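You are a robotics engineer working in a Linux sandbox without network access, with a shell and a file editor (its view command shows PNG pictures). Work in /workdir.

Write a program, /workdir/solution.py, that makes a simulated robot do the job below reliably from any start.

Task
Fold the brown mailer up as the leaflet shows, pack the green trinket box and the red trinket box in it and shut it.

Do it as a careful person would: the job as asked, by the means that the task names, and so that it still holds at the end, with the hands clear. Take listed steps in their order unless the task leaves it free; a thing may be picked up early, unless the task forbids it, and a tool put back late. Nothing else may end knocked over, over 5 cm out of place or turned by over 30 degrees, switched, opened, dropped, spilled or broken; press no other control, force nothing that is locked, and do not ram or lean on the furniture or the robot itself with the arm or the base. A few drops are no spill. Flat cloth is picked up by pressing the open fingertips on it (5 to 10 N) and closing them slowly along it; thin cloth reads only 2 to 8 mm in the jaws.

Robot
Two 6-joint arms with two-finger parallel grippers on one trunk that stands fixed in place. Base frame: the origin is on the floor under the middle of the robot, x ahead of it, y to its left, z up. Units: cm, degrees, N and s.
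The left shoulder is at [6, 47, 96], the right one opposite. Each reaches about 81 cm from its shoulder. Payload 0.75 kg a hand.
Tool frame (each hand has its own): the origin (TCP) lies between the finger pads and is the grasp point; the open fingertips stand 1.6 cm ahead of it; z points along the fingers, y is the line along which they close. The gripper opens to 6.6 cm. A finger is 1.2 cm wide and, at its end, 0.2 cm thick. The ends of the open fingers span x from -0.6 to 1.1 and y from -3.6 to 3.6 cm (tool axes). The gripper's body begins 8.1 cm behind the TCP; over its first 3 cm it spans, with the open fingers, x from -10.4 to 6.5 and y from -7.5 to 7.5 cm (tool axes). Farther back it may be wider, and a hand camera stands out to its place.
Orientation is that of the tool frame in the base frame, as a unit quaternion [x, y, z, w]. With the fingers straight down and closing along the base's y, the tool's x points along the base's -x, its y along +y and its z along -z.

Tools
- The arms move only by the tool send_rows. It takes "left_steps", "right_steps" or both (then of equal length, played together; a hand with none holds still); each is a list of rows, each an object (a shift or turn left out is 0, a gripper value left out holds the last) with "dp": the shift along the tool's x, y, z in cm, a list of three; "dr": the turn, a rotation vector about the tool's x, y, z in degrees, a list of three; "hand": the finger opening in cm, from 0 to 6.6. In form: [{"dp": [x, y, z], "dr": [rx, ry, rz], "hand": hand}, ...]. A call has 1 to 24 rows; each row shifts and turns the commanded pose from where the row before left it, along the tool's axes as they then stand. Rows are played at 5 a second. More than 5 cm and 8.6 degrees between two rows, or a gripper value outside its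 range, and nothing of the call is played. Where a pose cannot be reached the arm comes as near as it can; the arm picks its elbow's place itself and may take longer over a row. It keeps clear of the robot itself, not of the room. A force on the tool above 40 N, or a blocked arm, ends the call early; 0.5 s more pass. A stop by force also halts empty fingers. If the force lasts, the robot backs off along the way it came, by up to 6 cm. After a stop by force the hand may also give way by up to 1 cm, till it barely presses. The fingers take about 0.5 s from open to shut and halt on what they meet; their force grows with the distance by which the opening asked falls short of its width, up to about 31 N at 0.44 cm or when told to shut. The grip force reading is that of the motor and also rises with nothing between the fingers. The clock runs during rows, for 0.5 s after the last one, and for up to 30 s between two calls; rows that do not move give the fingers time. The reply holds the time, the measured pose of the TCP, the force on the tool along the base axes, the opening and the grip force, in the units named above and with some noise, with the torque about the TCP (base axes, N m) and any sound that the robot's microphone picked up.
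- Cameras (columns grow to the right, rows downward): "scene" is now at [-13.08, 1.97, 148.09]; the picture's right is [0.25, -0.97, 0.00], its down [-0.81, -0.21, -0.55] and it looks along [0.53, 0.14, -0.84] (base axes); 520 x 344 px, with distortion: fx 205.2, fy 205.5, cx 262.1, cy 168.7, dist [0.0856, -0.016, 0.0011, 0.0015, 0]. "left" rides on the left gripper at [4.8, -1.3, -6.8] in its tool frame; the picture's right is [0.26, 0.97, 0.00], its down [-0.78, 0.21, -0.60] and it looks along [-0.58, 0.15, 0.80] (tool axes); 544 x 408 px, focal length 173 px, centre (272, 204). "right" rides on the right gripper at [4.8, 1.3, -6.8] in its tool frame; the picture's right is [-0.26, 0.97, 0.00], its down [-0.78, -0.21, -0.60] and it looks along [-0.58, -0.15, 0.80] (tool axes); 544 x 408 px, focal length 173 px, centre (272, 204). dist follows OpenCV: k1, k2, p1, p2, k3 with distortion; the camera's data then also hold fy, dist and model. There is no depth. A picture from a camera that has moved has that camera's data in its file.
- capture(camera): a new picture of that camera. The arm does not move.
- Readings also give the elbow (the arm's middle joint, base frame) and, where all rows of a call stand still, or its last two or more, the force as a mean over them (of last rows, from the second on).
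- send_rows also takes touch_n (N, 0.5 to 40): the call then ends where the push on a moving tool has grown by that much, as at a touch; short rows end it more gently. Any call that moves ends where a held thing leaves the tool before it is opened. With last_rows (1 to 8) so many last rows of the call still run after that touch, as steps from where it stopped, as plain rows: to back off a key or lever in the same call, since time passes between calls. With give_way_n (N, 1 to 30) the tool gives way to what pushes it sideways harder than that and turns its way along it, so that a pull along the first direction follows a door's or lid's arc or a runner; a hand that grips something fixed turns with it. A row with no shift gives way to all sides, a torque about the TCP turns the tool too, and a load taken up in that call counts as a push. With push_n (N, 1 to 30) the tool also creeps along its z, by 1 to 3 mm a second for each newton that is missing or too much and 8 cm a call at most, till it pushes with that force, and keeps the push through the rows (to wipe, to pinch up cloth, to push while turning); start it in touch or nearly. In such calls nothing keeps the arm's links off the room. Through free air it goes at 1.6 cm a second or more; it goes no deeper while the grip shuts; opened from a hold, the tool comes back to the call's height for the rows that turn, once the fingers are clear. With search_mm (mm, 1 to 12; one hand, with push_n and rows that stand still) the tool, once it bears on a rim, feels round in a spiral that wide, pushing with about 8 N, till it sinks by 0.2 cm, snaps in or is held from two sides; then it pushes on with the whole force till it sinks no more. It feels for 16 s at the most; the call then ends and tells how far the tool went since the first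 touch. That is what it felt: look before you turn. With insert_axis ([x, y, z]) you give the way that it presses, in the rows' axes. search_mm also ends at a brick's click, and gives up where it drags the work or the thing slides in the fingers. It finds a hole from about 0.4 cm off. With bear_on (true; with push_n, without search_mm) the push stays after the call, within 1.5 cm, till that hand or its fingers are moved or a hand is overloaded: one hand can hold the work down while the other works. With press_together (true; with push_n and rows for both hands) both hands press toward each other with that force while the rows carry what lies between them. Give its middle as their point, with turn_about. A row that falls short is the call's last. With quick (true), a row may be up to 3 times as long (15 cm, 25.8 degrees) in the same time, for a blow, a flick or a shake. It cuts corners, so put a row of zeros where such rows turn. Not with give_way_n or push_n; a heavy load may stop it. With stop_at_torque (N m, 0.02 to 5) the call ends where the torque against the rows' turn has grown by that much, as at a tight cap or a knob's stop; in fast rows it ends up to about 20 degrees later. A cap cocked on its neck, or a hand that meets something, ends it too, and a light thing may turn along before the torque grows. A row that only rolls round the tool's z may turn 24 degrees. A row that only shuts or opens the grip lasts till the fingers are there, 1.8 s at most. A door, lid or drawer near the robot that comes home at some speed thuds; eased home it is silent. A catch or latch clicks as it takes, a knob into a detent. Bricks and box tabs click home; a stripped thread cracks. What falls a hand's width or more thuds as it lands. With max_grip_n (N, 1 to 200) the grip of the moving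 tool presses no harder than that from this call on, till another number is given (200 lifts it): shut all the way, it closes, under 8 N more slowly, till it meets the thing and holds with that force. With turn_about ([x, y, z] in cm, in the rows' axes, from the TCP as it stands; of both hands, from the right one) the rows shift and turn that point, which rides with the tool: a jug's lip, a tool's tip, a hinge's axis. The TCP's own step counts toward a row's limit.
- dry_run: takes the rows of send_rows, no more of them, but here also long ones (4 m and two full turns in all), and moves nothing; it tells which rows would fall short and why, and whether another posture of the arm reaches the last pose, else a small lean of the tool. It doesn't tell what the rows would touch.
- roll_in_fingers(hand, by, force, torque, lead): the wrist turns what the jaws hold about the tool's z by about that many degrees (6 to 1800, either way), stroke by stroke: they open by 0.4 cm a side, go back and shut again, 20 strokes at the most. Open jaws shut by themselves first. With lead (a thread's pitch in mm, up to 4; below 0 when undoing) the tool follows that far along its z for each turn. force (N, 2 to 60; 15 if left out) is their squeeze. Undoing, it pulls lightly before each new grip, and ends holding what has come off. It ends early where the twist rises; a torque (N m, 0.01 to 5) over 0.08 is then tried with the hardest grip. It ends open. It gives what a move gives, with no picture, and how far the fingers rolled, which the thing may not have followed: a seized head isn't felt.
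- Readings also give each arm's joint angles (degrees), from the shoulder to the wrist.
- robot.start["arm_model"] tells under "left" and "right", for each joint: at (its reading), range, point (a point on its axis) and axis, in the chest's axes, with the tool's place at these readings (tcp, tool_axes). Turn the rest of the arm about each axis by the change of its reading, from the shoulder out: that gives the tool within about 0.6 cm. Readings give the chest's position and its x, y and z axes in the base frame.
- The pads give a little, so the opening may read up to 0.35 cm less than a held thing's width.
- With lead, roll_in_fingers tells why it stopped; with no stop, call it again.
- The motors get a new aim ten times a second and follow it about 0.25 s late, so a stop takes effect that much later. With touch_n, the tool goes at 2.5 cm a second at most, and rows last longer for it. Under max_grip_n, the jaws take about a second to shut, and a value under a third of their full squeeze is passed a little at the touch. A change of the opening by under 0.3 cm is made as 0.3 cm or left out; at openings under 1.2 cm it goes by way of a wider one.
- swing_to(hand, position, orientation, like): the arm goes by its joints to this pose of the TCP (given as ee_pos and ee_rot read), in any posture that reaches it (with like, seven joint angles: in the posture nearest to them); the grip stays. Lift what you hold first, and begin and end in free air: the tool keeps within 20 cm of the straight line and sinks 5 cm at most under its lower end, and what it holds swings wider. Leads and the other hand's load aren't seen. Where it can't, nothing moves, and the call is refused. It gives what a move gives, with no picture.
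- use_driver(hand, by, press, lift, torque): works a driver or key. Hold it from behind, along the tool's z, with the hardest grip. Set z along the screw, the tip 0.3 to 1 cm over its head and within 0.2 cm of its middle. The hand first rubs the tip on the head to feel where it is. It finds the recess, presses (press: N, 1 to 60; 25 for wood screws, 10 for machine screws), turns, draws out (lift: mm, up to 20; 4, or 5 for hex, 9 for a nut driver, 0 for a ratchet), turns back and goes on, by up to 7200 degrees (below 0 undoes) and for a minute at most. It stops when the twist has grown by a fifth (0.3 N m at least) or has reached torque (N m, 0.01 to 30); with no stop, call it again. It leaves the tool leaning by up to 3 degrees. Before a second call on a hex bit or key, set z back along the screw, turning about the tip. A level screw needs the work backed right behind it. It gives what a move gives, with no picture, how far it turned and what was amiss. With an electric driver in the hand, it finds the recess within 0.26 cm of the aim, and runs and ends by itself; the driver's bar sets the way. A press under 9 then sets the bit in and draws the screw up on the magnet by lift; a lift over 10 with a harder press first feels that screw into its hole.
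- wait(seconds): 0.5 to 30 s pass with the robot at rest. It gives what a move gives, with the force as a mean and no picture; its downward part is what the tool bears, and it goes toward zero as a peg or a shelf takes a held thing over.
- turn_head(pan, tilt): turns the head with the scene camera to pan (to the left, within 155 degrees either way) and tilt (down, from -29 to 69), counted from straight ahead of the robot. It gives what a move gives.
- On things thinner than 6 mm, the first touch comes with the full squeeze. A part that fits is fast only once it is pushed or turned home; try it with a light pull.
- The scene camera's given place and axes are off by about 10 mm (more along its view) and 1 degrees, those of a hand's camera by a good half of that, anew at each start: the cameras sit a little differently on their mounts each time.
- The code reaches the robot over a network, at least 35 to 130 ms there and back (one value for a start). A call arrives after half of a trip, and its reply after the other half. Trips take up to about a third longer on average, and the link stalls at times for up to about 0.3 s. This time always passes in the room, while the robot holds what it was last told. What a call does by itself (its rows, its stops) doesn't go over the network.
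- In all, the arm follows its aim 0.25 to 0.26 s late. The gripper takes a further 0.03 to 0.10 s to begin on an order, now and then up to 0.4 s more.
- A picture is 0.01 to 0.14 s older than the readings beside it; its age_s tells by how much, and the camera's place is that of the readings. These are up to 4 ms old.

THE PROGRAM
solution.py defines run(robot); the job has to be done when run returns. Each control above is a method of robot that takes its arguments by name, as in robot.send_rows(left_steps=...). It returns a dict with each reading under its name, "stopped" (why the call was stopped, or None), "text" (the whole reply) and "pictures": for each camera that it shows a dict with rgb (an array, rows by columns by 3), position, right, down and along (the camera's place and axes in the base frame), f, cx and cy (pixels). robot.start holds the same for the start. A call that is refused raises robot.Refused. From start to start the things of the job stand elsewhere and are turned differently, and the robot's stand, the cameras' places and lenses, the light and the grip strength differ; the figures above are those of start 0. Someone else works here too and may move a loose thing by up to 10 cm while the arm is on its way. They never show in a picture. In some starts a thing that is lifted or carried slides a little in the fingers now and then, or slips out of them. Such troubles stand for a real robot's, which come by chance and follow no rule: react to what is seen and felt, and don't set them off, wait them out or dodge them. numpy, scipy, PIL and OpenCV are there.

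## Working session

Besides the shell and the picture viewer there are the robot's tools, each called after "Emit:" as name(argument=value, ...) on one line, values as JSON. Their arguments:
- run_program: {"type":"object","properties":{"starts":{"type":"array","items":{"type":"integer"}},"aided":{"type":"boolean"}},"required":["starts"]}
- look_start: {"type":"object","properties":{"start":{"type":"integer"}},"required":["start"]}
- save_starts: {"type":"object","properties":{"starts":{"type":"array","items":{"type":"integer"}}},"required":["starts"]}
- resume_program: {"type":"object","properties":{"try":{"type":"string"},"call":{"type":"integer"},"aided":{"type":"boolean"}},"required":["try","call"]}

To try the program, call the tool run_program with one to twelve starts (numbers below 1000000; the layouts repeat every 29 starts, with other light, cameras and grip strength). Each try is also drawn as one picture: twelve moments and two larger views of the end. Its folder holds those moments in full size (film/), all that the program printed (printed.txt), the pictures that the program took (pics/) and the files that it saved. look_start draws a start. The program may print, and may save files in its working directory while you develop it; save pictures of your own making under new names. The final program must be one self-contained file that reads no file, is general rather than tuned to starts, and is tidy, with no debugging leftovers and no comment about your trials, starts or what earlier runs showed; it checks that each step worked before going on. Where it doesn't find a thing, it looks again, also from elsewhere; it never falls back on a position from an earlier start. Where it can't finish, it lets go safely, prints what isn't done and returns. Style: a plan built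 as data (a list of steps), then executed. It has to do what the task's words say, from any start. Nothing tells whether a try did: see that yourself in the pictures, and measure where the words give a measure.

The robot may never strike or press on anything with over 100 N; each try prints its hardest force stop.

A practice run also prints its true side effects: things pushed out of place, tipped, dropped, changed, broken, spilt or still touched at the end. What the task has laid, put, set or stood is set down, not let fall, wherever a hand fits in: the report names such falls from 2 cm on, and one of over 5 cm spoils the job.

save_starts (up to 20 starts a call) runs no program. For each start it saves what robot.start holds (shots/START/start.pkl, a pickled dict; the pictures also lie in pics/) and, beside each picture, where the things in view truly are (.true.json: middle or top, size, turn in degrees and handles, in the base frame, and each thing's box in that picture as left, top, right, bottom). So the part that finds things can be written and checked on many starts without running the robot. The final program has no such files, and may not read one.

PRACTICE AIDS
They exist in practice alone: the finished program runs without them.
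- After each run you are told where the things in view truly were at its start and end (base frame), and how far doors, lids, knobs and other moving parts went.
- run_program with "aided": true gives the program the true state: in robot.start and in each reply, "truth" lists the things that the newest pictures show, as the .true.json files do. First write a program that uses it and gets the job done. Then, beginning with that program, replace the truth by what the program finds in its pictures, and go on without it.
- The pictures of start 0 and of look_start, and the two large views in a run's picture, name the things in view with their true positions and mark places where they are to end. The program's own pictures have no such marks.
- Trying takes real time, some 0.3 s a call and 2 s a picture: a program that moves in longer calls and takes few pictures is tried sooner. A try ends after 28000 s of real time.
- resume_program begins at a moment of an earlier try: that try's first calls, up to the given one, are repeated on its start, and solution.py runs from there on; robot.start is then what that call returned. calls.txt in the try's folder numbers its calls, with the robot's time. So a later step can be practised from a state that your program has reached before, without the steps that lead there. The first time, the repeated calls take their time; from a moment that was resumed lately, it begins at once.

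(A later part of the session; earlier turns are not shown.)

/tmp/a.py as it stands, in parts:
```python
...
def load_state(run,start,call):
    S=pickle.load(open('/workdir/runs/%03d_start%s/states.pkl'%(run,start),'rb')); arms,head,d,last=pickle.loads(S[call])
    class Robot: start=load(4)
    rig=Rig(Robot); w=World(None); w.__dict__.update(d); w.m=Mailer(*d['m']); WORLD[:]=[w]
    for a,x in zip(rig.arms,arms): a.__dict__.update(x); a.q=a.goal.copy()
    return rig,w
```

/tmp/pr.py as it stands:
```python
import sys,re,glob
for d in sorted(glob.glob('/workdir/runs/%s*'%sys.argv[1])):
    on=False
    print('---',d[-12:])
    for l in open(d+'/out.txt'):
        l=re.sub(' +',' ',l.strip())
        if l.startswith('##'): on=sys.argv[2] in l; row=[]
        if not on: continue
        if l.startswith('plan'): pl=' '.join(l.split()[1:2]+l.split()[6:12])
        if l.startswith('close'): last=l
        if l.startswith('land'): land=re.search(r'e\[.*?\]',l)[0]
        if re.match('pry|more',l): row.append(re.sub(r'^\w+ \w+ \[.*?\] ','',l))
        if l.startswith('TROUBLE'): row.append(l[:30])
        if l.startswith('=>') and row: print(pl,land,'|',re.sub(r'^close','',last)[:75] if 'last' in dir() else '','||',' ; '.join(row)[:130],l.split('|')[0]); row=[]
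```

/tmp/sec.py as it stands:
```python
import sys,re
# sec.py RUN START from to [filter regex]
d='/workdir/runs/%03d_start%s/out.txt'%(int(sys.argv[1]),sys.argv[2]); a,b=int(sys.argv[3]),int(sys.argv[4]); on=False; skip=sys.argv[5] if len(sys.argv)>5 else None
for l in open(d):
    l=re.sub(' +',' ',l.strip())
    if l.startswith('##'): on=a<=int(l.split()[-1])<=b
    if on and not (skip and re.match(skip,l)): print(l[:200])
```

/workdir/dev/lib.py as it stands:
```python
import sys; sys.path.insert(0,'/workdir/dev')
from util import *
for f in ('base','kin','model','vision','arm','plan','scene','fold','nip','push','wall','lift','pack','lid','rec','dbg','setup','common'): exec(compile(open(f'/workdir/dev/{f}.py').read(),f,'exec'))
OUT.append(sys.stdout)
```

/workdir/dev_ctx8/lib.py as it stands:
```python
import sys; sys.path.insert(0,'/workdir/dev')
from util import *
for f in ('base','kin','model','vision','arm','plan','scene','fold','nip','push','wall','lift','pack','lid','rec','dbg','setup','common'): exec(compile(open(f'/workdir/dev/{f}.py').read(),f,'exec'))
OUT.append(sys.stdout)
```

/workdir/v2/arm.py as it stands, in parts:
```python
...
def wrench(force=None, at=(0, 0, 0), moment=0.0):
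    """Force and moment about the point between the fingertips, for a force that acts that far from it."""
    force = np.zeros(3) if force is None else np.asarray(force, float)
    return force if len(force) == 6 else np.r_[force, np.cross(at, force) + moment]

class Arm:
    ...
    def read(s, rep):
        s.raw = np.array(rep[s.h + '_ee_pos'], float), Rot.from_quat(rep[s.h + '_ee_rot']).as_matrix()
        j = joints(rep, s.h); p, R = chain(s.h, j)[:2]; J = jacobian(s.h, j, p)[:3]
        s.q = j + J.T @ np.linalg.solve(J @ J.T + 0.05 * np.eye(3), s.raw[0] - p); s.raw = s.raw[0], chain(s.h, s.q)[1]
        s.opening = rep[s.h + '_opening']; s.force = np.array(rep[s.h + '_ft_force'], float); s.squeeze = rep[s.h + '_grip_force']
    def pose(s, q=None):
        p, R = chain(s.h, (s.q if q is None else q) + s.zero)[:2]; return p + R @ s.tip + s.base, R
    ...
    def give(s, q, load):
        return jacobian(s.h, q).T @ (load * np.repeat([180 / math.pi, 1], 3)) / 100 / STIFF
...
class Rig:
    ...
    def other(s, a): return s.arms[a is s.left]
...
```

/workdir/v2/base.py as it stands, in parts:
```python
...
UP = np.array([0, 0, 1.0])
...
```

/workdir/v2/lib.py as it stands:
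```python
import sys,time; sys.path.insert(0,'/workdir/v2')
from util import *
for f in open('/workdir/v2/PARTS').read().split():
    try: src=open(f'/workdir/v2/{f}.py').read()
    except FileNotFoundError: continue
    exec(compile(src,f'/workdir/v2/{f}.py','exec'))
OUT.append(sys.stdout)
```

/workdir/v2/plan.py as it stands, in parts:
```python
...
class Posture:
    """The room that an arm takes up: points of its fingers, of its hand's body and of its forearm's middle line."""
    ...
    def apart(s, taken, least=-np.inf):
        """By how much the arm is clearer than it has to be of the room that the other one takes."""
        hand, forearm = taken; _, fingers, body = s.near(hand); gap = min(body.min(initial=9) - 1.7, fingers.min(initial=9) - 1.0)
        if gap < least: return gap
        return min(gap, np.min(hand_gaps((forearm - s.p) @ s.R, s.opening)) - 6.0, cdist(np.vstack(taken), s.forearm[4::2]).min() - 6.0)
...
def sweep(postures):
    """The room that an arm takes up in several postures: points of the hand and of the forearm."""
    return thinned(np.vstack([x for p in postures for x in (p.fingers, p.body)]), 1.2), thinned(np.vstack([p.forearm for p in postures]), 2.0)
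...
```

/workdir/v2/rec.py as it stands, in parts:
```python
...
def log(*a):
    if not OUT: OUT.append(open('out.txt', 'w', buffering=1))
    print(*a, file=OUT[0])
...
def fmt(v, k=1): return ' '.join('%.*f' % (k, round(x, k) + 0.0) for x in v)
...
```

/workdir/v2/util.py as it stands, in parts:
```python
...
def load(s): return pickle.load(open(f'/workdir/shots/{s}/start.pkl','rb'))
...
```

```bash
cd /workdir; python3 /tmp/pr.py 061 'front wall off' 2>/dev/null | cut -c1-260 | head -80; cat v2/rec.py | sed -n 1,200p | cut -c1-260 | head -60
```

```text
--- s/061_start1
right z[-0.1 0.2 -1.0] x[-1.0 0.0 0.1] e[-1 0 2] |  -0.04 5.6 r128 [2.0 -8.8 0.5] e[0 -3 0] F[5 -14 4] o4.3 g6 || TROUBLE a pose is out of reach => 
right z[0.0 0.2 -1.0] x[-1.0 0.0 0.0] e[0 -1 2] |  0.00 6.5 r198 [2.2 -8.7 0.4] e[1 -1 0] F[1 -18 1] o4.4 g8 || e[2 2 4] F[6 -15 5] o4.0 g4 F=52 |40.9 11.3 -72 => F=22 
--- /061_start12
right z[0.0 0.2 -1.0] x[-1.0 0.0 0.0] e[-1 2 4] |  -0.09 3.5 r132 [2.3 -8.6 0.5] e[4 -3 -1] F[1 -20 1] o4.7 g8 || e[34 23 1] F[5 -7 1] o3.1 g0 F=7 |41.7 10.8 -64 => F=7 
right z[0.0 0.2 -1.0] x[-1.0 0.0 0.0] e[-1 1 3] |  0.01 3.8 r169 [2.2 -8.6 0.5] e[3 -2 0] F[1 -19 0] o4.3 g7 || e[11 4 -2] F[4 -13 0] o2.4 g2 F=64 => F=30 
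--- /061_start14
right z[0.0 0.2 -1.0] x[-1.0 0.0 0.0] e[-1 -1 2] |  0.02 3.5 r126 [2.3 -8.7 0.5] e[2 -2 1] F[2 -20 2] o4.2 g8 |40.3 10.2 -76 || e[33 34 -1] F[5 -4 0] o2.6 g0 F=10 => F=10 
right z[0.0 0.2 -1.0] x[-1.0 0.0 0.0] e[-1 1 2] |  -0.04 4.4 r161 [2.3 -8.4 0.4] e[3 0 0] F[3 -19 2] o4.6 g8 || TROUBLE stopped in row 11 (lef => F=29 
--- /061_start17
right z[0.0 0.2 -1.0] x[1.0 0.0 0.0] e[-1 1 3] |  -0.05 3.5 r129 [2.1 -8.4 0.5] e[1 0 0] F[2 -18 1] o4.9 g7 || e[2 -4 -5] F[6 -18 4] o4.9 g5 F=37 ; e[2 5 2] F[2 -10 3] o4.1 g4 F=56 => F=26 
--- s/061_start2
right z[0.0 0.2 -1.0] x[-1.0 0.0 0.0] e[-1 1 2] |  -0.01 5.6 r128 [2.1 -8.7 0.4] e[1 -3 1] F[3 -20 1] o4.5 g8 || e[28 26 -6] F[3 -2 -1] o2.8 g0 |37.4 8.1 -71 ; e[24 24 -3] F[-1 2 -3] o1.3 g0 => 
right z[0.0 0.2 -1.0] x[-1.0 0.0 0.0] e[0 2 2] |  -0.04 3.5 r169 [2.4 -8.5 0.4] e[3 -2 0] F[0 -16 0] o4.9 g8 || e[4 -12 -14] F[4 -16 -1] o4.9 g6 B=2 F=18 |37.4 8.1 -71 t2 ; e[30 30 -1] F[-2 4 -2] o2.9 g0 B=0 F=5 |37.4 8.1 -70 => F=5 
right z[0.0 0.2 -1.0] x[-1.0 0.0 0.0] e[0 1 2] |  0.01 4.0 r206 [2.4 -8.5 0.5] e[3 -1 1] F[3 -21 1] o4.7 g8 |37.4 8.1 -70 || e[11 9 -3] F[1 -8 0] o3.6 g2 F=63 => F=30 
--- /061_start20
right z[0.0 0.2 -1.0] x[1.0 0.0 0.0] e[0 0 3] |  0.02 5.8 r130 [2.2 -8.6 0.5] e[1 -1 0] F[0 -12 5] o4.5 g5 || TROUBLE a pose is out of reach => 
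right z[0.0 0.2 -1.0] x[1.0 0.0 0.0] e[-1 0 3] |  -0.01 3.7 r167 [2.1 -8.6 0.5] e[1 -1 0] F[-3 -10 4] o4.4 g5 || TROUBLE a pose is out of reach => 
right z[0.0 0.2 -1.0] x[-1.0 0.0 0.0] e[0 1 3] |  -0.04 3.5 r228 [2.1 -8.5 0.5] e[0 -1 0] F[8 -24 2] o4.8 g8 || TROUBLE stopped in row 4 (left => 
right z[0.0 0.0 -1.0] x[-0.3 -1.0 0.0] e[0 1 3] |  -0.04 3.5 r228 [2.1 -8.5 0.5] e[0 -1 0] F[8 -24 2] o4.8 g8 || TROUBLE a pose is out of reach => 
right z[0.0 0.0 -1.0] x[-0.3 -1.0 0.0] e[0 1 3] |  -0.04 3.5 r228 [2.1 -8.5 0.5] e[0 -1 0] F[8 -24 2] o4.8 g8 || TROUBLE a pose is out of reach => 
right z[0.0 0.0 -1.0] x[-0.3 -1.0 0.0] e[0 1 3] |  -0.04 3.5 r228 [2.1 -8.5 0.5] e[0 -1 0] F[8 -24 2] o4.8 g8 || TROUBLE a pose is out of reach => 
right z[0.0 0.0 -1.0] x[-0.3 -1.0 0.0] e[0 1 3] |  -0.04 3.5 r228 [2.1 -8.5 0.5] e[0 -1 0] F[8 -24 2] o4.8 g8 || TROUBLE a pose is out of reach => 
right z[0.0 0.0 -1.0] x[-0.3 -1.0 0.0] e[0 1 3] |  -0.04 3.5 r228 [2.1 -8.5 0.5] e[0 -1 0] F[8 -24 2] o4.8 g8 || TROUBLE a pose is out of reach => 
right z[0.0 0.0 -1.0] x[-0.3 -1.0 0.0] e[0 1 3] |  -0.04 3.5 r228 [2.1 -8.5 0.5] e[0 -1 0] F[8 -24 2] o4.8 g8 || TROUBLE a pose is out of reach => 
right z[0.0 0.0 -1.0] x[-0.3 -1.0 0.0] e[0 1 3] |  -0.04 3.5 r228 [2.1 -8.5 0.5] e[0 -1 0] F[8 -24 2] o4.8 g8 || TROUBLE a pose is out of reach => 
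right z[0.0 0.0 -1.0] x[-0.3 -1.0 0.0] e[0 1 3] |  -0.04 3.5 r228 [2.1 -8.5 0.5] e[0 -1 0] F[8 -24 2] o4.8 g8 || TROUBLE a pose is out of reach => 
right z[0.0 0.0 -1.0] x[-0.3 -1.0 0.0] e[0 1 3] |  -0.04 3.5 r228 [2.1 -8.5 0.5] e[0 -1 0] F[8 -24 2] o4.8 g8 || TROUBLE a pose is out of reach => 
right z[0.0 0.0 -1.0] x[-0.3 -1.0 0.0] e[0 1 3] |  -0.04 3.5 r228 [2.1 -8.5 0.5] e[0 -1 0] F[8 -24 2] o4.8 g8 || TROUBLE a pose is out of reach => 
right z[0.0 0.0 -1.0] x[-0.3 -1.0 0.0] e[0 1 3] |  -0.04 3.5 r228 [2.1 -8.5 0.5] e[0 -1 0] F[8 -24 2] o4.8 g8 || TROUBLE a pose is out of reach => 
right z[0.0 0.0 -1.0] x[-0.3 -1.0 0.0] e[0 1 3] |  -0.04 3.5 r228 [2.1 -8.5 0.5] e[0 -1 0] F[8 -24 2] o4.8 g8 || TROUBLE a pose is out of reach => 
right z[0.0 0.0 -1.0] x[-0.3 -1.0 0.0] e[0 1 3] |  -0.04 3.5 r228 [2.1 -8.5 0.5] e[0 -1 0] F[8 -24 2] o4.8 g8 || TROUBLE a pose is out of reach => 
right z[0.0 0.0 -1.0] x[-0.3 -1.0 0.0] e[0 1 3] |  -0.04 3.5 r228 [2.1 -8.5 0.5] e[0 -1 0] F[8 -24 2] o4.8 g8 || TROUBLE a pose is out of reach => 
right z[0.0 0.0 -1.0] x[-0.3 -1.0 0.0] e[0 1 3] |  -0.04 3.5 r228 [2.1 -8.5 0.5] e[0 -1 0] F[8 -24 2] o4.8 g8 || TROUBLE a pose is out of reach => 
right z[0.0 0.0 -1.0] x[-0.3 -1.0 0.0] e[0 1 3] |  -0.04 3.5 r228 [2.1 -8.5 0.5] e[0 -1 0] F[8 -24 2] o4.8 g8 || TROUBLE a pose is out of reach => 
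right z[0.0 0.0 -1.0] x[-0.3 -1.0 0.0] e[0 1 3] |  -0.04 3.5 r228 [2.1 -8.5 0.5] e[0 -1 0] F[8 -24 2] o4.8 g8 || TROUBLE a pose is out of reach => 
--- /061_start23
right z[0.0 0.2 -1.0] x[1.0 0.0 0.0] e[0 2 2] |  -0.04 3.5 r132 [2.1 -8.4 0.5] e[1 -1 0] F[1 -13 3] o5.2 g5 || TROUBLE a pose is out of reach => 
right z[0.0 0.2 -1.0] x[-1.0 0.0 0.0] e[0 0 2] |  -0.01 6.0 r195 [2.3 -8.6 0.4] e[2 -1 0] F[3 -19 3] o4.7 g7 || e[27 26 1] F[-1 1 1] o1.5 g0 F=11 => F=11 
right z[0.0 0.2 -1.0] x[1.0 0.0 0.0] e[0 -2 2] |  0.05 6.4 r235 [2.5 -8.6 0.5] e[4 0 1] F[0 -15 3] o4.2 g7 || TROUBLE stopped in row 10 (lef => F=26 
--- /061_start26
right z[0.0 0.2 -1.0] x[-1.0 0.0 0.0] e[-1 1 2] |  -0.02 4.8 r132 [2.0 -8.5 0.5] e[0 -1 0] F[1 -18 3] o5.0 g7 || e[0 -4 -3] F[7 -17 3] o4.8 g5 F=40 => F=15 
--- s/061_start3
right z[0.0 0.2 -1.0] x[1.0 0.0 0.0] e[-1 1 3] |  0.04 4.8 r125 [2.2 -8.4 0.6] e[1 0 1] F[0 -11 3] o4.7 g5 || TROUBLE a pose is out of reach => 
right z[0.0 0.2 -1.0] x[1.0 0.0 0.0] e[0 1 3] |  0.06 6.1 r164 [2.3 -8.5 0.6] e[2 -1 1] F[-1 -10 6] o4.5 g5 || TROUBLE a pose is out of reach => 
right z[0.0 0.2 -1.0] x[1.0 0.0 0.0] e[-2 1 3] |  0.05 6.3 r199 [2.1 -8.5 0.6] e[1 0 1] F[-3 -9 7] o4.5 g5 || TROUBLE a pose is out of reach => 
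right z[0.0 0.2 -1.0] x[1.0 0.0 0.0] e[-1 1 3] |  0.03 3.9 r236 [2.0 -8.5 0.6] e[0 -1 1] F[2 -12 0] o4.6 g4 || TROUBLE a pose is out of reach => 
right z[0.0 0.2 -1.0] x[1.0 0.0 0.0] e[-1 1 3] |  0.05 5.4 r276 [2.1 -8.5 0.6] e[1 -1 1] F[-2 -9 5] o4.6 g5 || TROUBLE a pose is out of reach => 
right z[0.0 0.2 -1.0] x[1.0 0.0 0.0] e[0 1 3] |  0.01 3.5 r313 [2.1 -8.6 0.5] e[1 -2 1] F[-3 -9 6] o4.4 g6 || TROUBLE a pose is out of reach => 
right z[0.0 0.2 -1.0] x[-1.0 0.0 0.0] e[1 1 2] |  0.08 4.6 r433 [2.3 -8.5 0.6] e[1 -1 1] F[1 -19 3] o4.6 g8 |40.1 9.1 -82 || e[2 -10 -9] F[9 -18 3] o4.1 g7 F=31 ; e[30 39 -1] F[0 1 -1] o2.2 g0 F=20 => F=20 
--- s/061_start8
right z[0.0 0.2 -1.0] x[-1.0 0.0 0.0] e[0 0 2] |  0.02 3.5 r129 [2.3 -8.4 0.5] e[1 1 1] F[-2 -16 4] o4.6 g8 || e[3 -6 -8] F[6 -17 2] o4.5 g5 F=33 ; e[30 30 -2] F[-1 1 -1] o3.1 g0 F=11 => F=11 

import pickle, time, traceback, base64, sys
np.set_printoptions(precision=2, suppress=True, linewidth=200)
LOG = []; OUT = []; HEARD = []; WORLD = []; BASE = [0]; LOOKS = []; TRUTH = {}; SEEN = {}; T0 = time.time(); STATES = {}
RESUME = []; STOP = None; STEPS = [999]; OVERRIDE = False; DETAIL = True
def log(*a):
    if not OUT: OUT.append(open('out.txt', 'w', buffering=1))
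    print(*a, file=OUT[0])
def record(rig, rep):
    HEARD.extend(l for l in rep.get('text', '').split('\n') if any(x in l.lower() for x in ('sound', 'hear', 'click', 'thud')))
    TRUTH.update({t['name']: dict(t, stamp=len(LOG)) for t in rep.get('truth', [])})
    LOG.append(({k: v for k, v in rep.items() if k not in ('text', 'pictures')}, {a.h: (a.q.copy(), getattr(a, 'goal', None)) for a in rig.arms}))
def save_log():
    log('END calls %d real %.0f s cpu %.0f s' % (len(LOG), time.time() - T0, time.process_time())); pickle.dump(LOG, open('log.pkl', 'wb')); pickle.dump(LOOKS, open('looks.pkl', 'wb')); pickle.dump(STATES, open('states.pkl', 'wb'))
SHORT = {'front wall': 'F', 'back wall': 'B', 'lid': 'L', 'tuck flap': 'T'}
for _s in ('left', 'right'):
    for _n, _a in [('front ear', 'fe'), ('back ear', 'be'), ('outer wall', 'o'), ('wall top', 't'), ('inner wall', 'i'), ('lid wing', 'w')]:
        SHORT[_s + ' ' + _n] = _s[0] + _a
def angles(full=False):
    T = {t['name'].replace('brown mailer', '').strip() or 'floor': t for t in TRUTH.values()}
    new = {SHORT[n]: t['now'] for n, t in sorted(T.items()) if n in SHORT and abs(t['now'] - (0 if full else SEEN.get(SHORT[n], 0))) > (2.4 if full else 1.4)}; SEEN.update(new)
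    s = ' '.join('%s=%.0f' % x for x in new.items())
    if 'floor' in T:
        f = T['floor']; x = np.r_[f['centre'][:2], f['yaw'] / 8, f['tilt'] / 8]
        if full or abs(x - SEEN.get('floor', 0)).max() > 0.12: SEEN['floor'] = x; s += ' |%s %.0f' % (fmt(f['centre'][:2]), f['yaw']) + (' t%d' % f['tilt'] if f['tilt'] else '')
    return s
def fmt(v, k=1): return ' '.join('%.*f' % (k, round(x, k) + 0.0) for x in v)
def trace(rig, a, tag='', shoot=False):
    if not DETAIL and not shoot: return
    ACTED[0] = len(LOG)
    m = WORLD[0].m; p, R = a.pose(); g, G = a.pose(a.goal); o = m.pos * [1, 1, 0] + TABLE_Z * UP
    log('    %s %s%d [%s] e[%s] F[%s] o%.1f g%.0f' % (tag, a.h[0], BASE[0] + len(LOG) - 1, fmt((p - o) @ m.R), fmt((p - g) @ m.R * 10, 0), fmt(a.force @ m.R, 0), a.opening, a.squeeze), angles(), *HEARD); HEARD.clear()
def plain(m): return m.pos.copy(), m.R.copy(), m.ang.copy()
def state_of(rig, w):
    return pickle.dumps(([{k: getattr(a, k) for k in ('zero', 'base', 'tip', 'cam_p', 'cam_R', 'sag', 'side', 'load', 'goal', 'planted', 'cmd')} for a in rig.arms], rig.head, dict(w.__dict__, m=plain(w.m)), [plain(x) for x in LAST]))
def checkpoint(rig, w): STATES[BASE[0] + len(LOG) - 1] = state_of(rig, w)
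def resumed(robot):
    if RESUME: robot.start = robot.wait(seconds=0.5)
def restore(rig, w):
    WORLD[:] = [w]
    if not RESUME: return False
    states = [(c, pickle.loads(base64.b64decode(x))) for c, x in RESUME]
    call, (arms, rig.head, d, last) = min(states, key=lambda s: sum(abs(x['goal'] - a.q).sum() for a, x in zip(rig.arms, s[1][0])))
    BASE[0] = call + 1; w.__dict__.update(d); w.m = Mailer(*d['m']); LAST[:] = [Mailer(*x) for x in last]; w.tries.clear()
    for a, x in zip(rig.arms, arms): a.__dict__.update(x)
    rig.picture('scene')
    return True
def stop_here(step, w):
    STEPS[0] -= 1
    return STEPS[0] <= 0 or STOP and STOP in step.what and step.done(w)
def pack_view(v):
    return dict(png=cv2.imencode('.png', v.rgb)[1], f=v.f, c=v.c, dist=v.dist, eye=v.eye.copy(), axes=v.axes.copy(), info=v.info, hidden=cv2.imencode('.png', v.hidden)[1], h=v.arm and v.arm.h)
def unpack_view(d):
    v = View(dict(rgb=cv2.imdecode(d['png'], 1), f=d['f'][0], fy=d['f'][1], cx=d['c'][0] + 0.5, cy=d['c'][1] + 0.5, dist=d['dist']), d['eye'], d['axes']); v.info = d['info']; v.hidden = cv2.imdecode(d['hidden'], 0); v.arm = d['h']; v.classify()
    return v
LAST = []; ACTED = [0]
def truth_prior(w, since):
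    fresh = [t for t in TRUTH.values() if t['stamp'] >= since]; base = LAST[0].copy() if LAST else w.m.copy(); base.ang = w.m.ang.copy()
    t = true_mailer(fresh, base); m = (LAST[1] if LAST else w.m).copy(); m.ang = t.ang.copy()
    if LAST: m.pos = m.pos + m.R @ LAST[0].R.T @ (t.pos - LAST[0].pos); m.R = t.R @ LAST[0].R.T @ m.R
```

```bash
cd /workdir; cat > /tmp/ff.py <<'E'
import pickle,sys,numpy as np
run,st,a,b=sys.argv[1],sys.argv[2],int(sys.argv[3]),int(sys.argv[4])
L=pickle.load(open('/workdir/runs/%s_start%s/log.pkl'%(run,st),'rb'))
for i in range(a,b+1):
    r=L[i][0]
    if 'left_ee_pos' not in r: continue
    f=lambda k:' '.join('%.1f'%x for x in r[k])
    print(i,'L[%s] F[%s] R[%s] F[%s]'%(f('left_ee_pos'),f('left_ft_force'),f('right_ee_pos'),f('right_ft_force')),(r.get('stopped') or '')[:100],[v[:160] for k,v in r.items() if 'out of reach' in k])
E
python3 /tmp/sec.py 061 14 140 165 | cut -c1-220; python3 /tmp/ff.py 061 14 148 163; python3 /tmp/sec.py 061 3 105 130 | cut -c1-300;  python3 /tmp/ff.py 061 3 119 127
```

```text
149 L[45.0 11.7 75.9] F[4.0 -4.2 23.7] R[32.1 4.5 92.8] F[-3.1 -8.0 -1.5]  []
150 L[45.0 11.7 75.9] F[1.8 -3.3 22.7] R[31.5 5.8 79.0] F[-0.4 -0.4 1.3]  []
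151 L[45.0 11.7 75.9] F[1.9 -3.1 23.1] R[31.7 5.6 78.7] F[-1.0 -1.7 1.4]  []
152 L[45.0 11.7 75.9] F[2.6 -2.7 23.2] R[32.3 5.5 76.8] F[-3.9 -7.2 2.2]  []
153 L[45.0 11.7 75.9] F[3.2 -3.1 23.1] R[32.4 5.8 76.9] F[-3.2 -7.4 2.1]  []
154 L[45.0 11.7 75.9] F[2.3 -2.9 22.8] R[32.4 5.9 76.3] F[-2.0 -2.3 6.6]  []
155 L[45.0 11.7 75.9] F[2.0 -2.9 23.6] R[32.4 5.9 76.3] F[-1.3 -1.9 1.3]  []
156 L[45.0 11.7 75.9] F[-0.2 -0.2 21.0] R[32.6 5.7 76.2] F[-3.3 -4.1 1.7]  []
157 L[45.0 11.7 75.9] F[3.1 -1.0 21.2] R[32.6 5.7 76.2] F[-4.4 -4.6 1.0]  []
158 L[45.0 11.7 75.9] F[2.6 -2.6 20.9] R[32.6 5.7 76.2] F[-3.5 -1.8 3.5]  []
159 L[45.0 11.7 75.9] F[4.3 -2.1 22.8] R[32.4 5.6 76.1] F[-6.1 -3.6 4.1]  []
160 L[45.0 11.7 75.9] F[4.7 1.5 22.4] R[32.4 5.6 76.1] F[-15.2 -9.9 2.5]  []
161 L[45.0 11.7 75.9] F[12.3 0.5 23.0] R[32.4 5.6 76.1] F[-18.2 -7.4 2.5]  []
162 L[45.1 11.7 76.0] F[1.9 -1.9 5.0] R[34.4 5.7 79.5] F[0.0 2.5 0.0] stopped in row 11 (left hand): the force on the tool passed its limit at 40 N (the readings are from []
163 L[45.3 11.6 76.6] F[3.5 -3.6 -1.4] R[34.3 5.9 79.9] F[0.3 0.1 -2.7]  []
119 L[44.1 9.2 75.5] F[4.0 -5.0 24.6] R[32.1 4.0 75.8] F[-0.5 1.4 7.3]  []
120 L[44.1 9.2 75.5] F[2.7 -4.0 25.7] R[32.1 4.0 75.8] F[0.2 -0.6 1.9]  []
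121 L[44.1 9.2 75.5] F[3.4 -1.5 24.7] R[32.2 3.8 75.8] F[-3.1 -1.0 1.2]  []
122 L[44.1 9.2 75.5] F[7.5 -5.3 25.0] R[32.1 3.8 75.7] F[-5.0 -2.9 3.9]  []
123 L[44.1 9.2 75.5] F[6.4 -4.4 25.2] R[32.1 3.8 75.7] F[-3.8 -2.9 4.2]  []
124 L[44.1 9.2 75.5] F[1.7 1.4 22.4] R[32.1 3.8 75.7] F[-5.6 -4.5 4.2]  []
125 L[44.1 9.2 75.5] F[10.4 -0.1 24.2] R[32.1 3.9 75.7] F[-10.5 -2.8 3.3]  []
126 L[44.1 9.2 75.5] F[12.0 0.1 25.4] R[32.0 3.8 75.7] F[-15.6 -4.9 3.2]  ['row 1 (row 1: the arm would meet the other arm; short by 0.6 cm and 1.0 degrees)']
127 L[43.8 9.1 75.5] F[5.9 2.8 16.3] R[31.6 4.0 75.8] F[1.5 0.6 0.5]  []
```

```bash
cd /workdir; cat /tmp/a.py; cat v2/util.py | cut -c1-250; head -c 1500 runs/061_start3/calls.txt; sed -n '126,127p' runs/061_start3/calls.txt | cut -c1-900; cat /tmp/x2.py | head -40
```

```text
exec(open('/workdir/v2/lib.py').read())
def load_state(run,start,call):
    S=pickle.load(open('/workdir/runs/%03d_start%s/states.pkl'%(run,start),'rb')); arms,head,d,last=pickle.loads(S[call])
    class Robot: start=load(4)
    rig=Rig(Robot); w=World(None); w.__dict__.update(d); w.m=Mailer(*d['m']); WORLD[:]=[w]
    for a,x in zip(rig.arms,arms): a.__dict__.update(x); a.q=a.goal.copy()
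    return rig,w
import pickle,json,numpy as np,cv2
from PIL import Image
def load(s): return pickle.load(open(f'/workdir/shots/{s}/start.pkl','rb'))
def truth(s):
    T={}
    for c in ['scene','left','right']:
        for t in json.load(open(f'/workdir/shots/{s}/pics/000_{c}.true.json'))['things']: T[t['name']]=t
    return T
def proj(p,X):
    X=np.asarray(X,float)-p['position']; x=X@p['right'];y=X@p['down'];z=X@p['along']
    z=np.where(z>1e-3,z,1e-3);x=x/z;y=y/z
    if 'dist' in p:
        k1,k2,p1,p2,k3=p['dist']; r=x*x+y*y; f=1+k1*r+k2*r*r+k3*r**3
        f=np.where(r>4,100,f)
        x,y=x*f+2*p1*x*y+p2*(r+2*x*x),y*f+p1*(r+2*y*y)+2*p2*x*y
    return np.stack([p['cx']+p['f']*x,p['cy']+p.get('fy',p['f'])*y],-1)
def top(p,z,x0,x1,y0,y1,s):
    X,Y=np.meshgrid(np.arange(x1,x0,-1/s),np.arange(y1,y0,-1/s),indexing='ij')
    uv=proj(p,np.stack([X,Y,0*X+z],-1)).astype(np.float32)
    return cv2.remap(p['rgb'],uv[...,0],uv[...,1],cv2.INTER_LINEAR)
import glob
def rundir(n): return glob.glob(f'/workdir/runs/{n[0]:03d}_start{n[1]}' if isinstance(n,tuple) else f'/workdir/runs/{int(n):03d}_*')[0]
def tile(ims,cols,scale=1,out='/workdir/view/a.png'):
    h=max(i.shape[0] for i in ims); w=max(i.shape[1] for i in ims)
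    rows=(len(ims)+cols-1)//cols; W=np.zeros((rows*h,cols*w,3),np.uint8)
    for k,i in enumerate(ims): W[k//cols*h:k//cols*h+i.shape[0],k%cols*w:k%cols*w+i.shape[1]]=i[...,:3]
    if scale!=1: W=cv2.resize(W,None,fx=scale,fy=scale,interpolation=cv2.INTER_CUBIC if scale>1 else cv2.INTER_AREA)
    Image.fromarray(W).save(out)
def rpic(f):
    p={k:(np.array(v) if isinstance(v,list) else v) for k,v in json.load(open(f[:-4]+'.json')).items()}; p['rgb']=np.array(Image.open(f).convert('RGB')); p['name']=f.split('/')[-1][:-4]; return p
def pics(n): return [rpic(f) for f in sorted(glob.glob(rundir(n)+'/pics/*.png'))]
def gam(im,g=0.6): return (255*(im/255.)**g).astype(np.uint8)

def shots(n,tag=None):
    out=[];last=None
    for t,rep,cmd in pickle.load(open(rundir(n)+'/log.pkl','rb')):
        if 'left_ee_pos' in rep: last=rep
        for c,p in rep.get('pictures',{}).items():
            if tag is None or t==tag: out.append(dict(p,cam=c,rep=last,tag=t,truth=rep.get('truth')))
    return out
1 1.9 s swing_to
2 3.8 s send_rows
3 4.6 s swing_to
4 7.6 s send_rows
5 8.8 s turn_head
6 8.9 s capture
7 12.1 s send_rows
8 16.0 s send_rows
9 16.9 s send_rows
10 16.9 s capture
11 21.4 s send_rows
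12 22.3 s send_rows
13 22.4 s capture
14 26.8 s send_rows
15 27.6 s send_rows
16 27.7 s capture
17 33.4 s send_rows
18 33.5 s capture
19 37.0 s send_rows
20 37.0 s capture
21 40.9 s send_rows
22 41.0 s capture
23 48.3 s send_rows
24 49.9 s send_rows
25 54.9 s send_rows
26 55.7 s send_rows
27 55.8 s capture
28 59.7 s send_rows
29 59.8 s capture
30 63.5 s send_rows
31 64.3 s send_rows
32 64.4 s capture
33 69.1 s send_rows
34 69.9 s send_rows
35 70.0 s capture
36 73.6 s send_rows
37 73.7 s capture
38 77.7 s send_rows
39 78.5 s send_rows
40 78.5 s capture
41 86.0 s send_rows
42 87.4 s send_rows
43 87.4 s capture
44 96.9 s send_rows
45 97.0 s capture
46 99.0 s send_rows
47 99.0 s capture
48 103.0 s send_rows
49 106.1 s send_rows
50 106.2 s capture
51 106.4 s capture
52 106.5 s capture
53 111.7 s send_rows
54 112.5 s send_rows
55 113.3 s send_rows
56 113.4 s capture
57 114.7 s send_rows
58 115.5 s send_rows
59 116.3 s send_rows
60 117.2 s send_rows
61 118.2 s send_rows
62 122.0 s send_rows
63 123.6 s send_rows
64 125.4 s send_rows
65 125.5 s capture
66 127.7 s send_rows
67 127.8 s capture
68 129.6 s send_rows
69 133.0 s send_rows
70 133.1 s capture
71 133.3 s capture
72 133.4 s capture
73 148.8 s send_rows
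74 149.6 s send_rows
75 150.3 s send_rows
76 151.1 s send_rows
77 151.9 s send_ro126 227.0 s send_rows
127 228.4 s send_rows
exec(open('/tmp/a.py').read())
rig,w=load_state(61,3,979)
L=pickle.load(open('/workdir/runs/061_start3/log.pkl','rb')); K=pickle.load(open('/workdir/runs/061_start3/looks.pkl','rb'))
calls=[l.split()[-1] for l in open('/workdir/runs/061_start3/calls.txt')]
N=[979]
for a in rig.arms: a.read(L[979][0] if 'left_ee_pos' in L[979][0] else L[976][0])
class Fake:
    def send_rows(s,**kw):
        N[0]+=1
        if N[0]>=1001:
            print(N[0],calls[N[0]-1],{k:(len(v),fmt(np.sum([r['dp'] for r in v],0)),fmt(np.sum([r['dr'] for r in v],0))) for k,v in kw.items() if 'steps' in k},[fmt(a.cmd[0]) for a in rig.arms],[fmt(a.load) for a in rig.arms])
        if N[0]>1008: raise SystemExit
        return dict(L[N[0]][0],text='')
rig.robot=Fake()
def skip():
    while calls[N[0]] !='send_rows': N[0]+=1
def check_still(rig,w): skip()
def glance(rig,w):
    skip(); k=min([k for k in K if k['kind']=='glance'],key=lambda k:abs(k['call']-N[0])); w.m=Mailer(*k['got'])
DETAIL=False; trace=lambda *a:None
st=plan_roll(rig,w,'l'); roll_side(rig,w,st,'l')
```

```bash
cd /workdir; cat > /tmp/cm.py <<'E'
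exec(open('/tmp/a.py').read())
import re,sys
for run,N in ((61,17),(56,14)):
  for d in sorted(glob.glob('/workdir/runs/%03d_*'%run)):
    st=d.split('start')[1]; L=pickle.load(open(d+'/log.pkl','rb')); S=pickle.load(open(d+'/states.pkl','rb'))
    txt=open(d+'/out.txt').read().split('##')
    for sec in txt:
        if not sec.startswith(' lift the front wall off'): continue
        c0=int(sec.split('\n')[0].split()[-1]); cl=re.findall(r'close \S+ \S+ ([lr])(\d+)',sec)
        if not cl or c0 not in S: continue
        rig,w=load_state(run,st,c0); h,c=cl[-1][0],int(cl[-1][1]); a=rig.arms[h=='r']; b=rig.other(a)
        for x in rig.arms: x.q=L[c][1][x.h][0]
        dd=w.m.R[:,1]; res=[]
        for k in (0,1):
            qa=a.q+k*a.give(a.q,wrench(N*dd-5*UP)); qb=b.q+k*b.give(b.q,wrench(-0.6*N*dd-24*UP))
            A,B=Posture(a,qa,4.5),Posture(b,qb,0); res.append(min(A.apart(sweep([B])),B.apart(sweep([A]))))
        print(run,st,c0,h,'real %.1f cmd %.1f'%tuple(res),'off',fmt((A.p-a.pose()[0])@w.m.R),'|',fmt((B.p-b.pose()[0])@w.m.R),'hold',fmt((b.pose()[0]-w.m.pos)@w.m.R),'z',fmt(b.pose()[1][:,2]@w.m.R),'SHORT' if 'other arm' in sec else 'FORCE' if 'stopped in row' in sec else '')
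E
python3 /tmp/cm.py 2>&1 | head -70
```

```text
61 1 101 r real 1.1 cmd -1.8 off 4.8 6.4 0.1 | 0.2 -3.9 -3.0 hold 0.1 4.2 0.4 z -0.1 -0.2 -1.0 SHORT
61 1 168 r real 1.1 cmd -1.5 off 4.6 5.0 0.3 | -0.2 -4.2 -3.1 hold -0.2 3.9 0.4 z 0.0 -0.2 -1.0 
61 12 103 r real 1.0 cmd -0.9 off 4.2 3.6 0.4 | -0.7 -4.3 -3.2 hold -0.2 4.0 0.3 z 0.0 -0.2 -1.0 
61 12 141 r real 0.7 cmd -1.7 off 4.2 3.6 0.4 | -0.7 -4.3 -3.2 hold -0.1 4.3 0.3 z 0.0 -0.2 -1.0 
61 14 97 r real 1.3 cmd -1.3 off 4.4 5.5 0.2 | -0.2 -4.1 -3.2 hold -0.2 4.1 0.3 z 0.0 -0.2 -1.0 
61 14 136 r real 0.9 cmd -1.2 off 4.5 5.3 0.2 | -0.2 -4.2 -3.3 hold -0.2 4.1 0.3 z 0.0 -0.2 -1.0 FORCE
61 17 100 r real 1.0 cmd -2.3 off 4.1 4.8 0.3 | -0.5 -4.3 -3.2 hold 0.0 4.1 0.3 z 0.0 -0.2 -1.0 
61 2 100 r real 0.9 cmd -2.0 off 3.9 4.6 0.3 | -0.4 -4.2 -3.0 hold 0.0 4.1 0.3 z -0.1 -0.2 -1.0 
61 2 139 r real 0.6 cmd -2.1 off 3.8 4.4 0.3 | -0.5 -4.2 -3.1 hold -0.1 4.1 0.3 z -0.1 -0.2 -1.0 
61 2 179 r real 0.8 cmd -2.0 off 3.8 4.4 0.4 | -0.5 -4.3 -3.1 hold 0.2 4.1 0.3 z -0.1 -0.2 -1.0 
61 20 103 r real 1.0 cmd -2.4 off 4.1 4.8 0.3 | -0.4 -4.3 -3.1 hold 0.0 3.9 0.3 z 0.0 -0.2 -1.0 SHORT
61 20 141 r real 1.2 cmd -2.5 off 4.1 4.7 0.3 | -0.4 -4.4 -3.2 hold -0.1 4.1 0.3 z 0.0 -0.2 -1.0 SHORT
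61 20 202 r real 0.9 cmd -1.4 off 4.5 5.2 0.2 | -0.3 -4.5 -3.5 hold 0.0 4.2 0.3 z 0.1 -0.2 -1.0 FORCE
61 23 105 r real 1.1 cmd -1.5 off 4.2 4.1 0.4 | -0.4 -4.5 -3.2 hold -0.1 4.0 0.4 z 0.0 -0.2 -1.0 SHORT
61 23 170 r real 1.2 cmd -1.2 off 4.2 4.2 0.4 | -0.4 -4.5 -3.3 hold 0.0 4.1 0.4 z 0.0 -0.2 -1.0 
61 23 206 r real 1.0 cmd -1.6 off 4.2 4.1 0.4 | -0.4 -4.5 -3.2 hold 0.0 3.9 0.4 z 0.0 -0.2 -1.0 SHORT
61 26 106 r real 0.9 cmd -1.3 off 4.3 4.6 0.4 | -0.4 -4.4 -3.4 hold 0.1 4.0 0.1 z 0.0 -0.2 -1.0 
61 3 102 r real 1.0 cmd -2.4 off 4.0 4.8 0.3 | -0.3 -4.5 -3.3 hold 0.0 4.0 0.4 z 0.0 -0.2 -1.0 SHORT
61 3 137 r real 0.6 cmd -2.3 off 3.8 4.8 0.3 | -0.4 -4.5 -3.2 hold 0.0 3.9 0.4 z 0.0 -0.2 -1.0 SHORT
61 3 175 r real 0.9 cmd -2.3 off 3.8 4.7 0.4 | -0.5 -4.5 -3.3 hold 0.2 4.0 0.4 z 0.0 -0.2 -1.0 SHORT
61 3 209 r real 0.8 cmd -2.2 off 3.8 4.7 0.4 | -0.5 -4.5 -3.2 hold 0.0 3.9 0.4 z 0.0 -0.2 -1.0 SHORT
61 3 247 r real 0.9 cmd -2.3 off 3.8 4.7 0.4 | -0.5 -4.5 -3.3 hold 0.0 4.1 0.4 z 0.0 -0.2 -1.0 SHORT
61 3 286 r real 1.1 cmd -2.4 off 3.8 4.7 0.4 | -0.5 -4.5 -3.3 hold 0.1 4.1 0.4 z 0.0 -0.2 -1.0 SHORT
61 3 402 r real 0.6 cmd -2.1 off 4.2 6.1 0.1 | -0.2 -4.3 -3.5 hold 0.1 3.9 0.4 z 0.1 -0.2 -1.0 
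61 8 104 r real 0.9 cmd -1.1 off 4.2 4.5 0.4 | -0.4 -4.2 -3.2 hold -0.2 4.0 0.3 z 0.0 -0.2 -1.0 
56 1 108 l real 0.3 cmd -1.6 off -1.0 2.4 0.1 | 0.2 -5.3 -5.9 hold 3.9 1.5 0.2 z -0.4 0.2 -0.9 SHORT
56 1 143 l real 0.6 cmd 0.6 off -1.2 2.3 0.3 | 0.6 -5.6 -6.0 hold 4.2 1.3 0.4 z -0.7 0.0 -0.7 FORCE
56 1 185 l real 1.1 cmd 1.2 off -1.1 2.1 0.3 | 0.9 -5.8 -6.0 hold 3.9 1.4 0.2 z -0.7 0.0 -0.7 
56 1 222 l real 1.0 cmd 1.6 off -1.1 2.0 0.4 | 1.1 -5.9 -6.1 hold 4.0 1.7 0.2 z -0.7 0.0 -0.7 
56 1 258 l real 2.5 cmd 1.5 off -1.0 1.9 0.5 | 1.3 -6.0 -6.1 hold 4.0 1.6 0.1 z -0.7 0.0 -0.7 
56 1 292 l real 1.6 cmd 1.6 off -0.9 1.8 0.5 | 1.6 -6.0 -6.1 hold 4.0 1.7 0.1 z -0.7 0.0 -0.7 
56 1 321 l real 1.8 cmd 1.8 off -0.8 1.7 0.5 | 1.8 -6.1 -6.2 hold 3.9 1.7 0.2 z -0.7 0.0 -0.7 
56 1 353 l real 1.6 cmd 2.0 off -0.7 1.6 0.6 | 2.1 -6.1 -6.2 hold 4.0 1.6 0.2 z -0.7 0.0 -0.7 
56 10 106 r real 0.8 cmd -0.6 off 3.7 3.5 0.1 | -1.4 -3.8 -3.3 hold 0.0 1.5 0.4 z 0.4 -0.2 -0.9 
56 10 144 r real 1.6 cmd 0.6 off 3.6 3.4 0.1 | -1.4 -3.9 -3.4 hold 0.1 1.7 0.4 z 0.4 -0.2 -0.9 
56 12 103 r real 1.3 cmd 0.3 off 3.6 3.4 0.1 | -1.5 -3.8 -3.4 hold -0.1 1.3 0.4 z 0.4 -0.2 -0.9 
56 12 143 r real 1.8 cmd 0.5 off 3.6 3.3 0.1 | -1.5 -3.9 -3.4 hold -0.1 1.8 0.4 z 0.4 -0.2 -0.9 
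56 12 182 r real 1.4 cmd 0.4 off 3.6 3.3 0.1 | -1.5 -3.9 -3.5 hold 0.2 1.7 0.4 z 0.4 -0.2 -0.9 
56 12 220 r real 0.7 cmd -0.4 off 3.6 3.3 0.2 | -1.5 -3.9 -3.5 hold -0.1 1.4 0.4 z 0.4 -0.2 -0.9 
56 15 108 r real 1.0 cmd -0.9 off 3.4 3.4 0.2 | -0.9 -3.3 -3.0 hold -0.2 1.6 0.5 z 0.0 -0.5 -0.9 
56 15 145 r real 1.0 cmd -0.5 off 3.4 3.4 0.2 | -1.5 -3.8 -3.3 hold -0.2 1.4 0.4 z 0.4 -0.2 -0.9 
56 19 107 r real 0.6 cmd -1.4 off 3.5 3.7 0.2 | -0.8 -3.3 -3.0 hold 0.1 1.3 0.3 z 0.0 -0.5 -0.9 
56 19 144 r real 0.5 cmd -1.4 off 3.5 3.7 0.2 | -0.8 -3.3 -3.0 hold -0.1 1.4 0.4 z 0.0 -0.5 -0.9 
56 19 178 r real 0.5 cmd -1.2 off 3.5 3.6 0.2 | -0.8 -3.3 -3.0 hold -0.1 1.5 0.4 z 0.0 -0.5 -0.9 
56 2 99 r real 0.6 cmd -1.0 off 3.3 5.0 -0.1 | -1.0 -3.8 -3.4 hold 0.0 1.5 0.4 z 0.4 -0.2 -0.9 
56 2 135 r real 0.7 cmd -0.9 off 3.3 5.0 -0.1 | -1.0 -3.8 -3.5 hold 0.0 1.5 0.4 z 0.4 -0.2 -0.9 
56 21 70 r real 0.7 cmd -0.8 off 1.1 1.3 0.6 | -2.6 -2.4 -2.8 hold 0.0 1.5 0.4 z 0.0 -0.5 -0.9 
56 27 101 r real 1.1 cmd -0.7 off 3.6 3.8 0.1 | -1.3 -3.8 -3.3 hold -0.1 1.3 0.5 z 0.4 -0.2 -0.9 
56 27 142 r real 0.6 cmd -0.7 off 3.6 3.8 0.1 | -1.3 -3.9 -3.3 hold 0.0 1.5 0.5 z 0.4 -0.2 -0.9 
56 27 175 r real 1.5 cmd 0.4 off 3.5 3.7 0.1 | -1.3 -3.9 -3.3 hold 0.0 1.6 0.5 z 0.4 -0.2 -0.9 
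56 5 155 r real 0.7 cmd -0.2 off 3.3 2.7 0.2 | -1.0 -3.4 -3.2 hold 0.0 1.5 0.4 z 0.0 -0.5 -0.9 
56 5 195 r real 1.5 cmd 0.8 off 3.2 2.6 0.2 | -1.7 -3.9 -3.4 hold -0.2 1.5 0.4 z 0.4 -0.2 -0.9 
56 7 104 r real 0.6 cmd -1.7 off 3.2 3.4 0.2 | -1.2 -3.4 -3.0 hold 0.0 1.5 0.3 z 0.2 -0.4 -0.9 
56 7 138 r real 0.2 cmd -1.8 off 3.1 3.3 0.3 | -1.2 -3.5 -3.1 hold 0.0 1.5 0.3 z 0.2 -0.4 -0.9 
```

```bash
cd /workdir; cat > /tmp/sg.py <<'E'
exec(open('/tmp/a.py').read())
for st in (8,14,17,2,12,26,3,20):
    S=pickle.load(open('/workdir/runs/061_start%d/states.pkl'%st,'rb')); X=np.array([[x['sag'] for x in pickle.loads(S[c])[0]] for c in sorted(S)]).reshape(-1,6)
    print(st,X.min(0),X.max(0))
E
python3 /tmp/sg.py; grep -h "STOP" runs/061_*/out.txt | sed 's/[0-9.]\+/N/g' | cut -c1-200 | sort | uniq -c | sort -rn | head -20; python3 /tmp/sec.py 061 20 228 262 | cut -c1-260 | head -30; grep -n "swing" v2/*.py | cut -c1-200 | grep -v "fold.py"
```

```text
8 [-0.27 -1.67 -1.87 -0.38 -0.69 -0.62] [0.19 0.48 0.23 0.63 1.03 0.45]
14 [-0.23 -1.89 -1.52 -1.13 -0.92 -0.86] [0.37 0.77 1.   1.   1.04 0.66]
17 [-0.49 -1.53 -1.17 -0.81 -0.55 -0.36] [0.42 0.06 0.88 0.32 0.43 1.17]
2 [-0.43 -1.84 -1.43 -0.37 -0.55 -0.93] [ 0.12 -0.56  0.33  0.9   0.68  0.72]
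12 [-0.62 -2.38 -1.09 -0.21 -1.36 -1.22] [ 0.28 -0.85  1.27  0.97  0.32  0.33]
26 [-0.25 -2.13 -1.57 -0.94 -0.36 -0.25] [ 0.7  -0.93  0.53  0.35  0.39  1.69]
3 [-4.17 -3.88 -1.89 -2.47 -2.91 -2.46] [4.62 0.9  0.51 2.6  1.85 1.88]
20 [-0.19 -1.77 -0.85 -0.58 -0.66 -0.39] [4.47 0.56 1.57 2.18 1.08 0.86]
    232 STOP  ["row N (row N: the arm would meet the robot's body; short by N cm and N degrees)"]
     10 STOP  ['row N (row N: the arm would meet the other arm; short by N cm and N degrees)']
      5 STOP stopped in row N (left hand): the held thing left the tool; the commanded pose i []
      2 STOP stopped in row N (left hand): the force on the tool passed its limit at N N (th []
      1 STOP stopped in row N (left hand): the force on the tool passed its limit at N N (t []
      1 STOP stopped in row N (left hand): the force on the tool passed its limit at N N (t ['row N (row N: the arm would meet the other arm; short by N cm and N degrees)']
## lift the front wall off the table 247
here 13.4
place 40.5 9.5 -80.0 3.7
plan right cost 0.1 gap 1.00 z[0.0 0.0 -1.0] x[-0.3 -1.0 0.0] hold [-11.5 -0.2 0.2] z[0.0 0.0 -1.0]
STOP ["row 1 (row 1: the arm would meet the robot's body; short by 2.0 cm and 5.0 degrees)"]
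TROUBLE a pose is out of reach
STOP ["row 1 (row 1: the arm would meet the robot's body; short by 2.4 cm and 2.0 degrees)"]
STOP ["row 1 (row 1: the arm would meet the robot's body; short by 2.7 cm and 2.0 degrees)"]
STOP ["row 1 (row 1: the arm would meet the robot's body; short by 2.4 cm and 5.0 degrees)"]
HELD UP a pose is out of reach
STOP ["row 1 (row 1: the arm would meet the robot's body; short by 2.6 cm and 2.0 degrees)"]
STOP ["row 1 (row 1: the arm would meet the robot's body; short by 2.2 cm and 5.0 degrees)"]
HELD UP a pose is out of reach
STOP ["row 1 (row 1: the arm would meet the robot's body; short by 2.8 cm and 2.0 degrees)"]
STOP ["row 1 (row 1: the arm would meet the robot's body; short by 2.2 cm and 5.0 degrees)"]
HELD UP a pose is out of reach
STOP ["row 1 (row 1: the arm would meet the robot's body; short by 2.5 cm and 2.0 degrees)"]
STOP ["row 1 (row 1: the arm would meet the robot's body; short by 2.4 cm and 5.0 degrees)"]
HELD UP a pose is out of reach
STOP ["row 1 (row 1: the arm would meet the robot's body; short by 2.7 cm and 2.0 degrees)"]
STOP ["row 1 (row 1: the arm would meet the robot's body; short by 2.3 cm and 5.0 degrees)"]
HELD UP a pose is out of reach
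STOP ["row 1 (row 1: the arm would meet the robot's body; short by 2.7 cm and 2.0 degrees)"]
mis [67, 2, 0] 3
=> |42.5 8.9 -73 | fit 0.0 0.1 0.0 [247, 39, 154]
v2/arm.py:66:    def swing(s, a, q):
v2/arm.py:68:        s.take(s.robot.swing_to(hand=a.h, position=p.tolist(), orientation=Rot.from_matrix(R).as_quat().tolist(), like=[q[0], q[1], 0, *q[2:]]))
v2/hold.py:51:def stance(h, p, lean, swing, spin):
v2/hold.py:54:    return Rz(math.degrees(math.atan2(d[1], d[0]))) @ rot([swing, -lean, 0]) @ np.diag([-1.0, 1, -1]) @ Rz(spin)
v2/sight.py:100:    for k, (lean, swing, spin, height) in enumerate(CALIBRATION_VIEWS):
v2/sight.py:102:            R = stance(a.h, w.m.pos, lean + more, s * swing, s * spin); camera = R @ a.cam_R; toward = unit(unit(camera[:, 2] - 0.45 * camera[:, 1]) - UP)
v2/sight.py:112:        q = a.q.copy(); inward_by = max(0, 15 - q[0]); q[[0, 5]] += inward_by; q[1] -= 1.5; rig.swing(a, q); stand_by(rig, w, a, 4)
```

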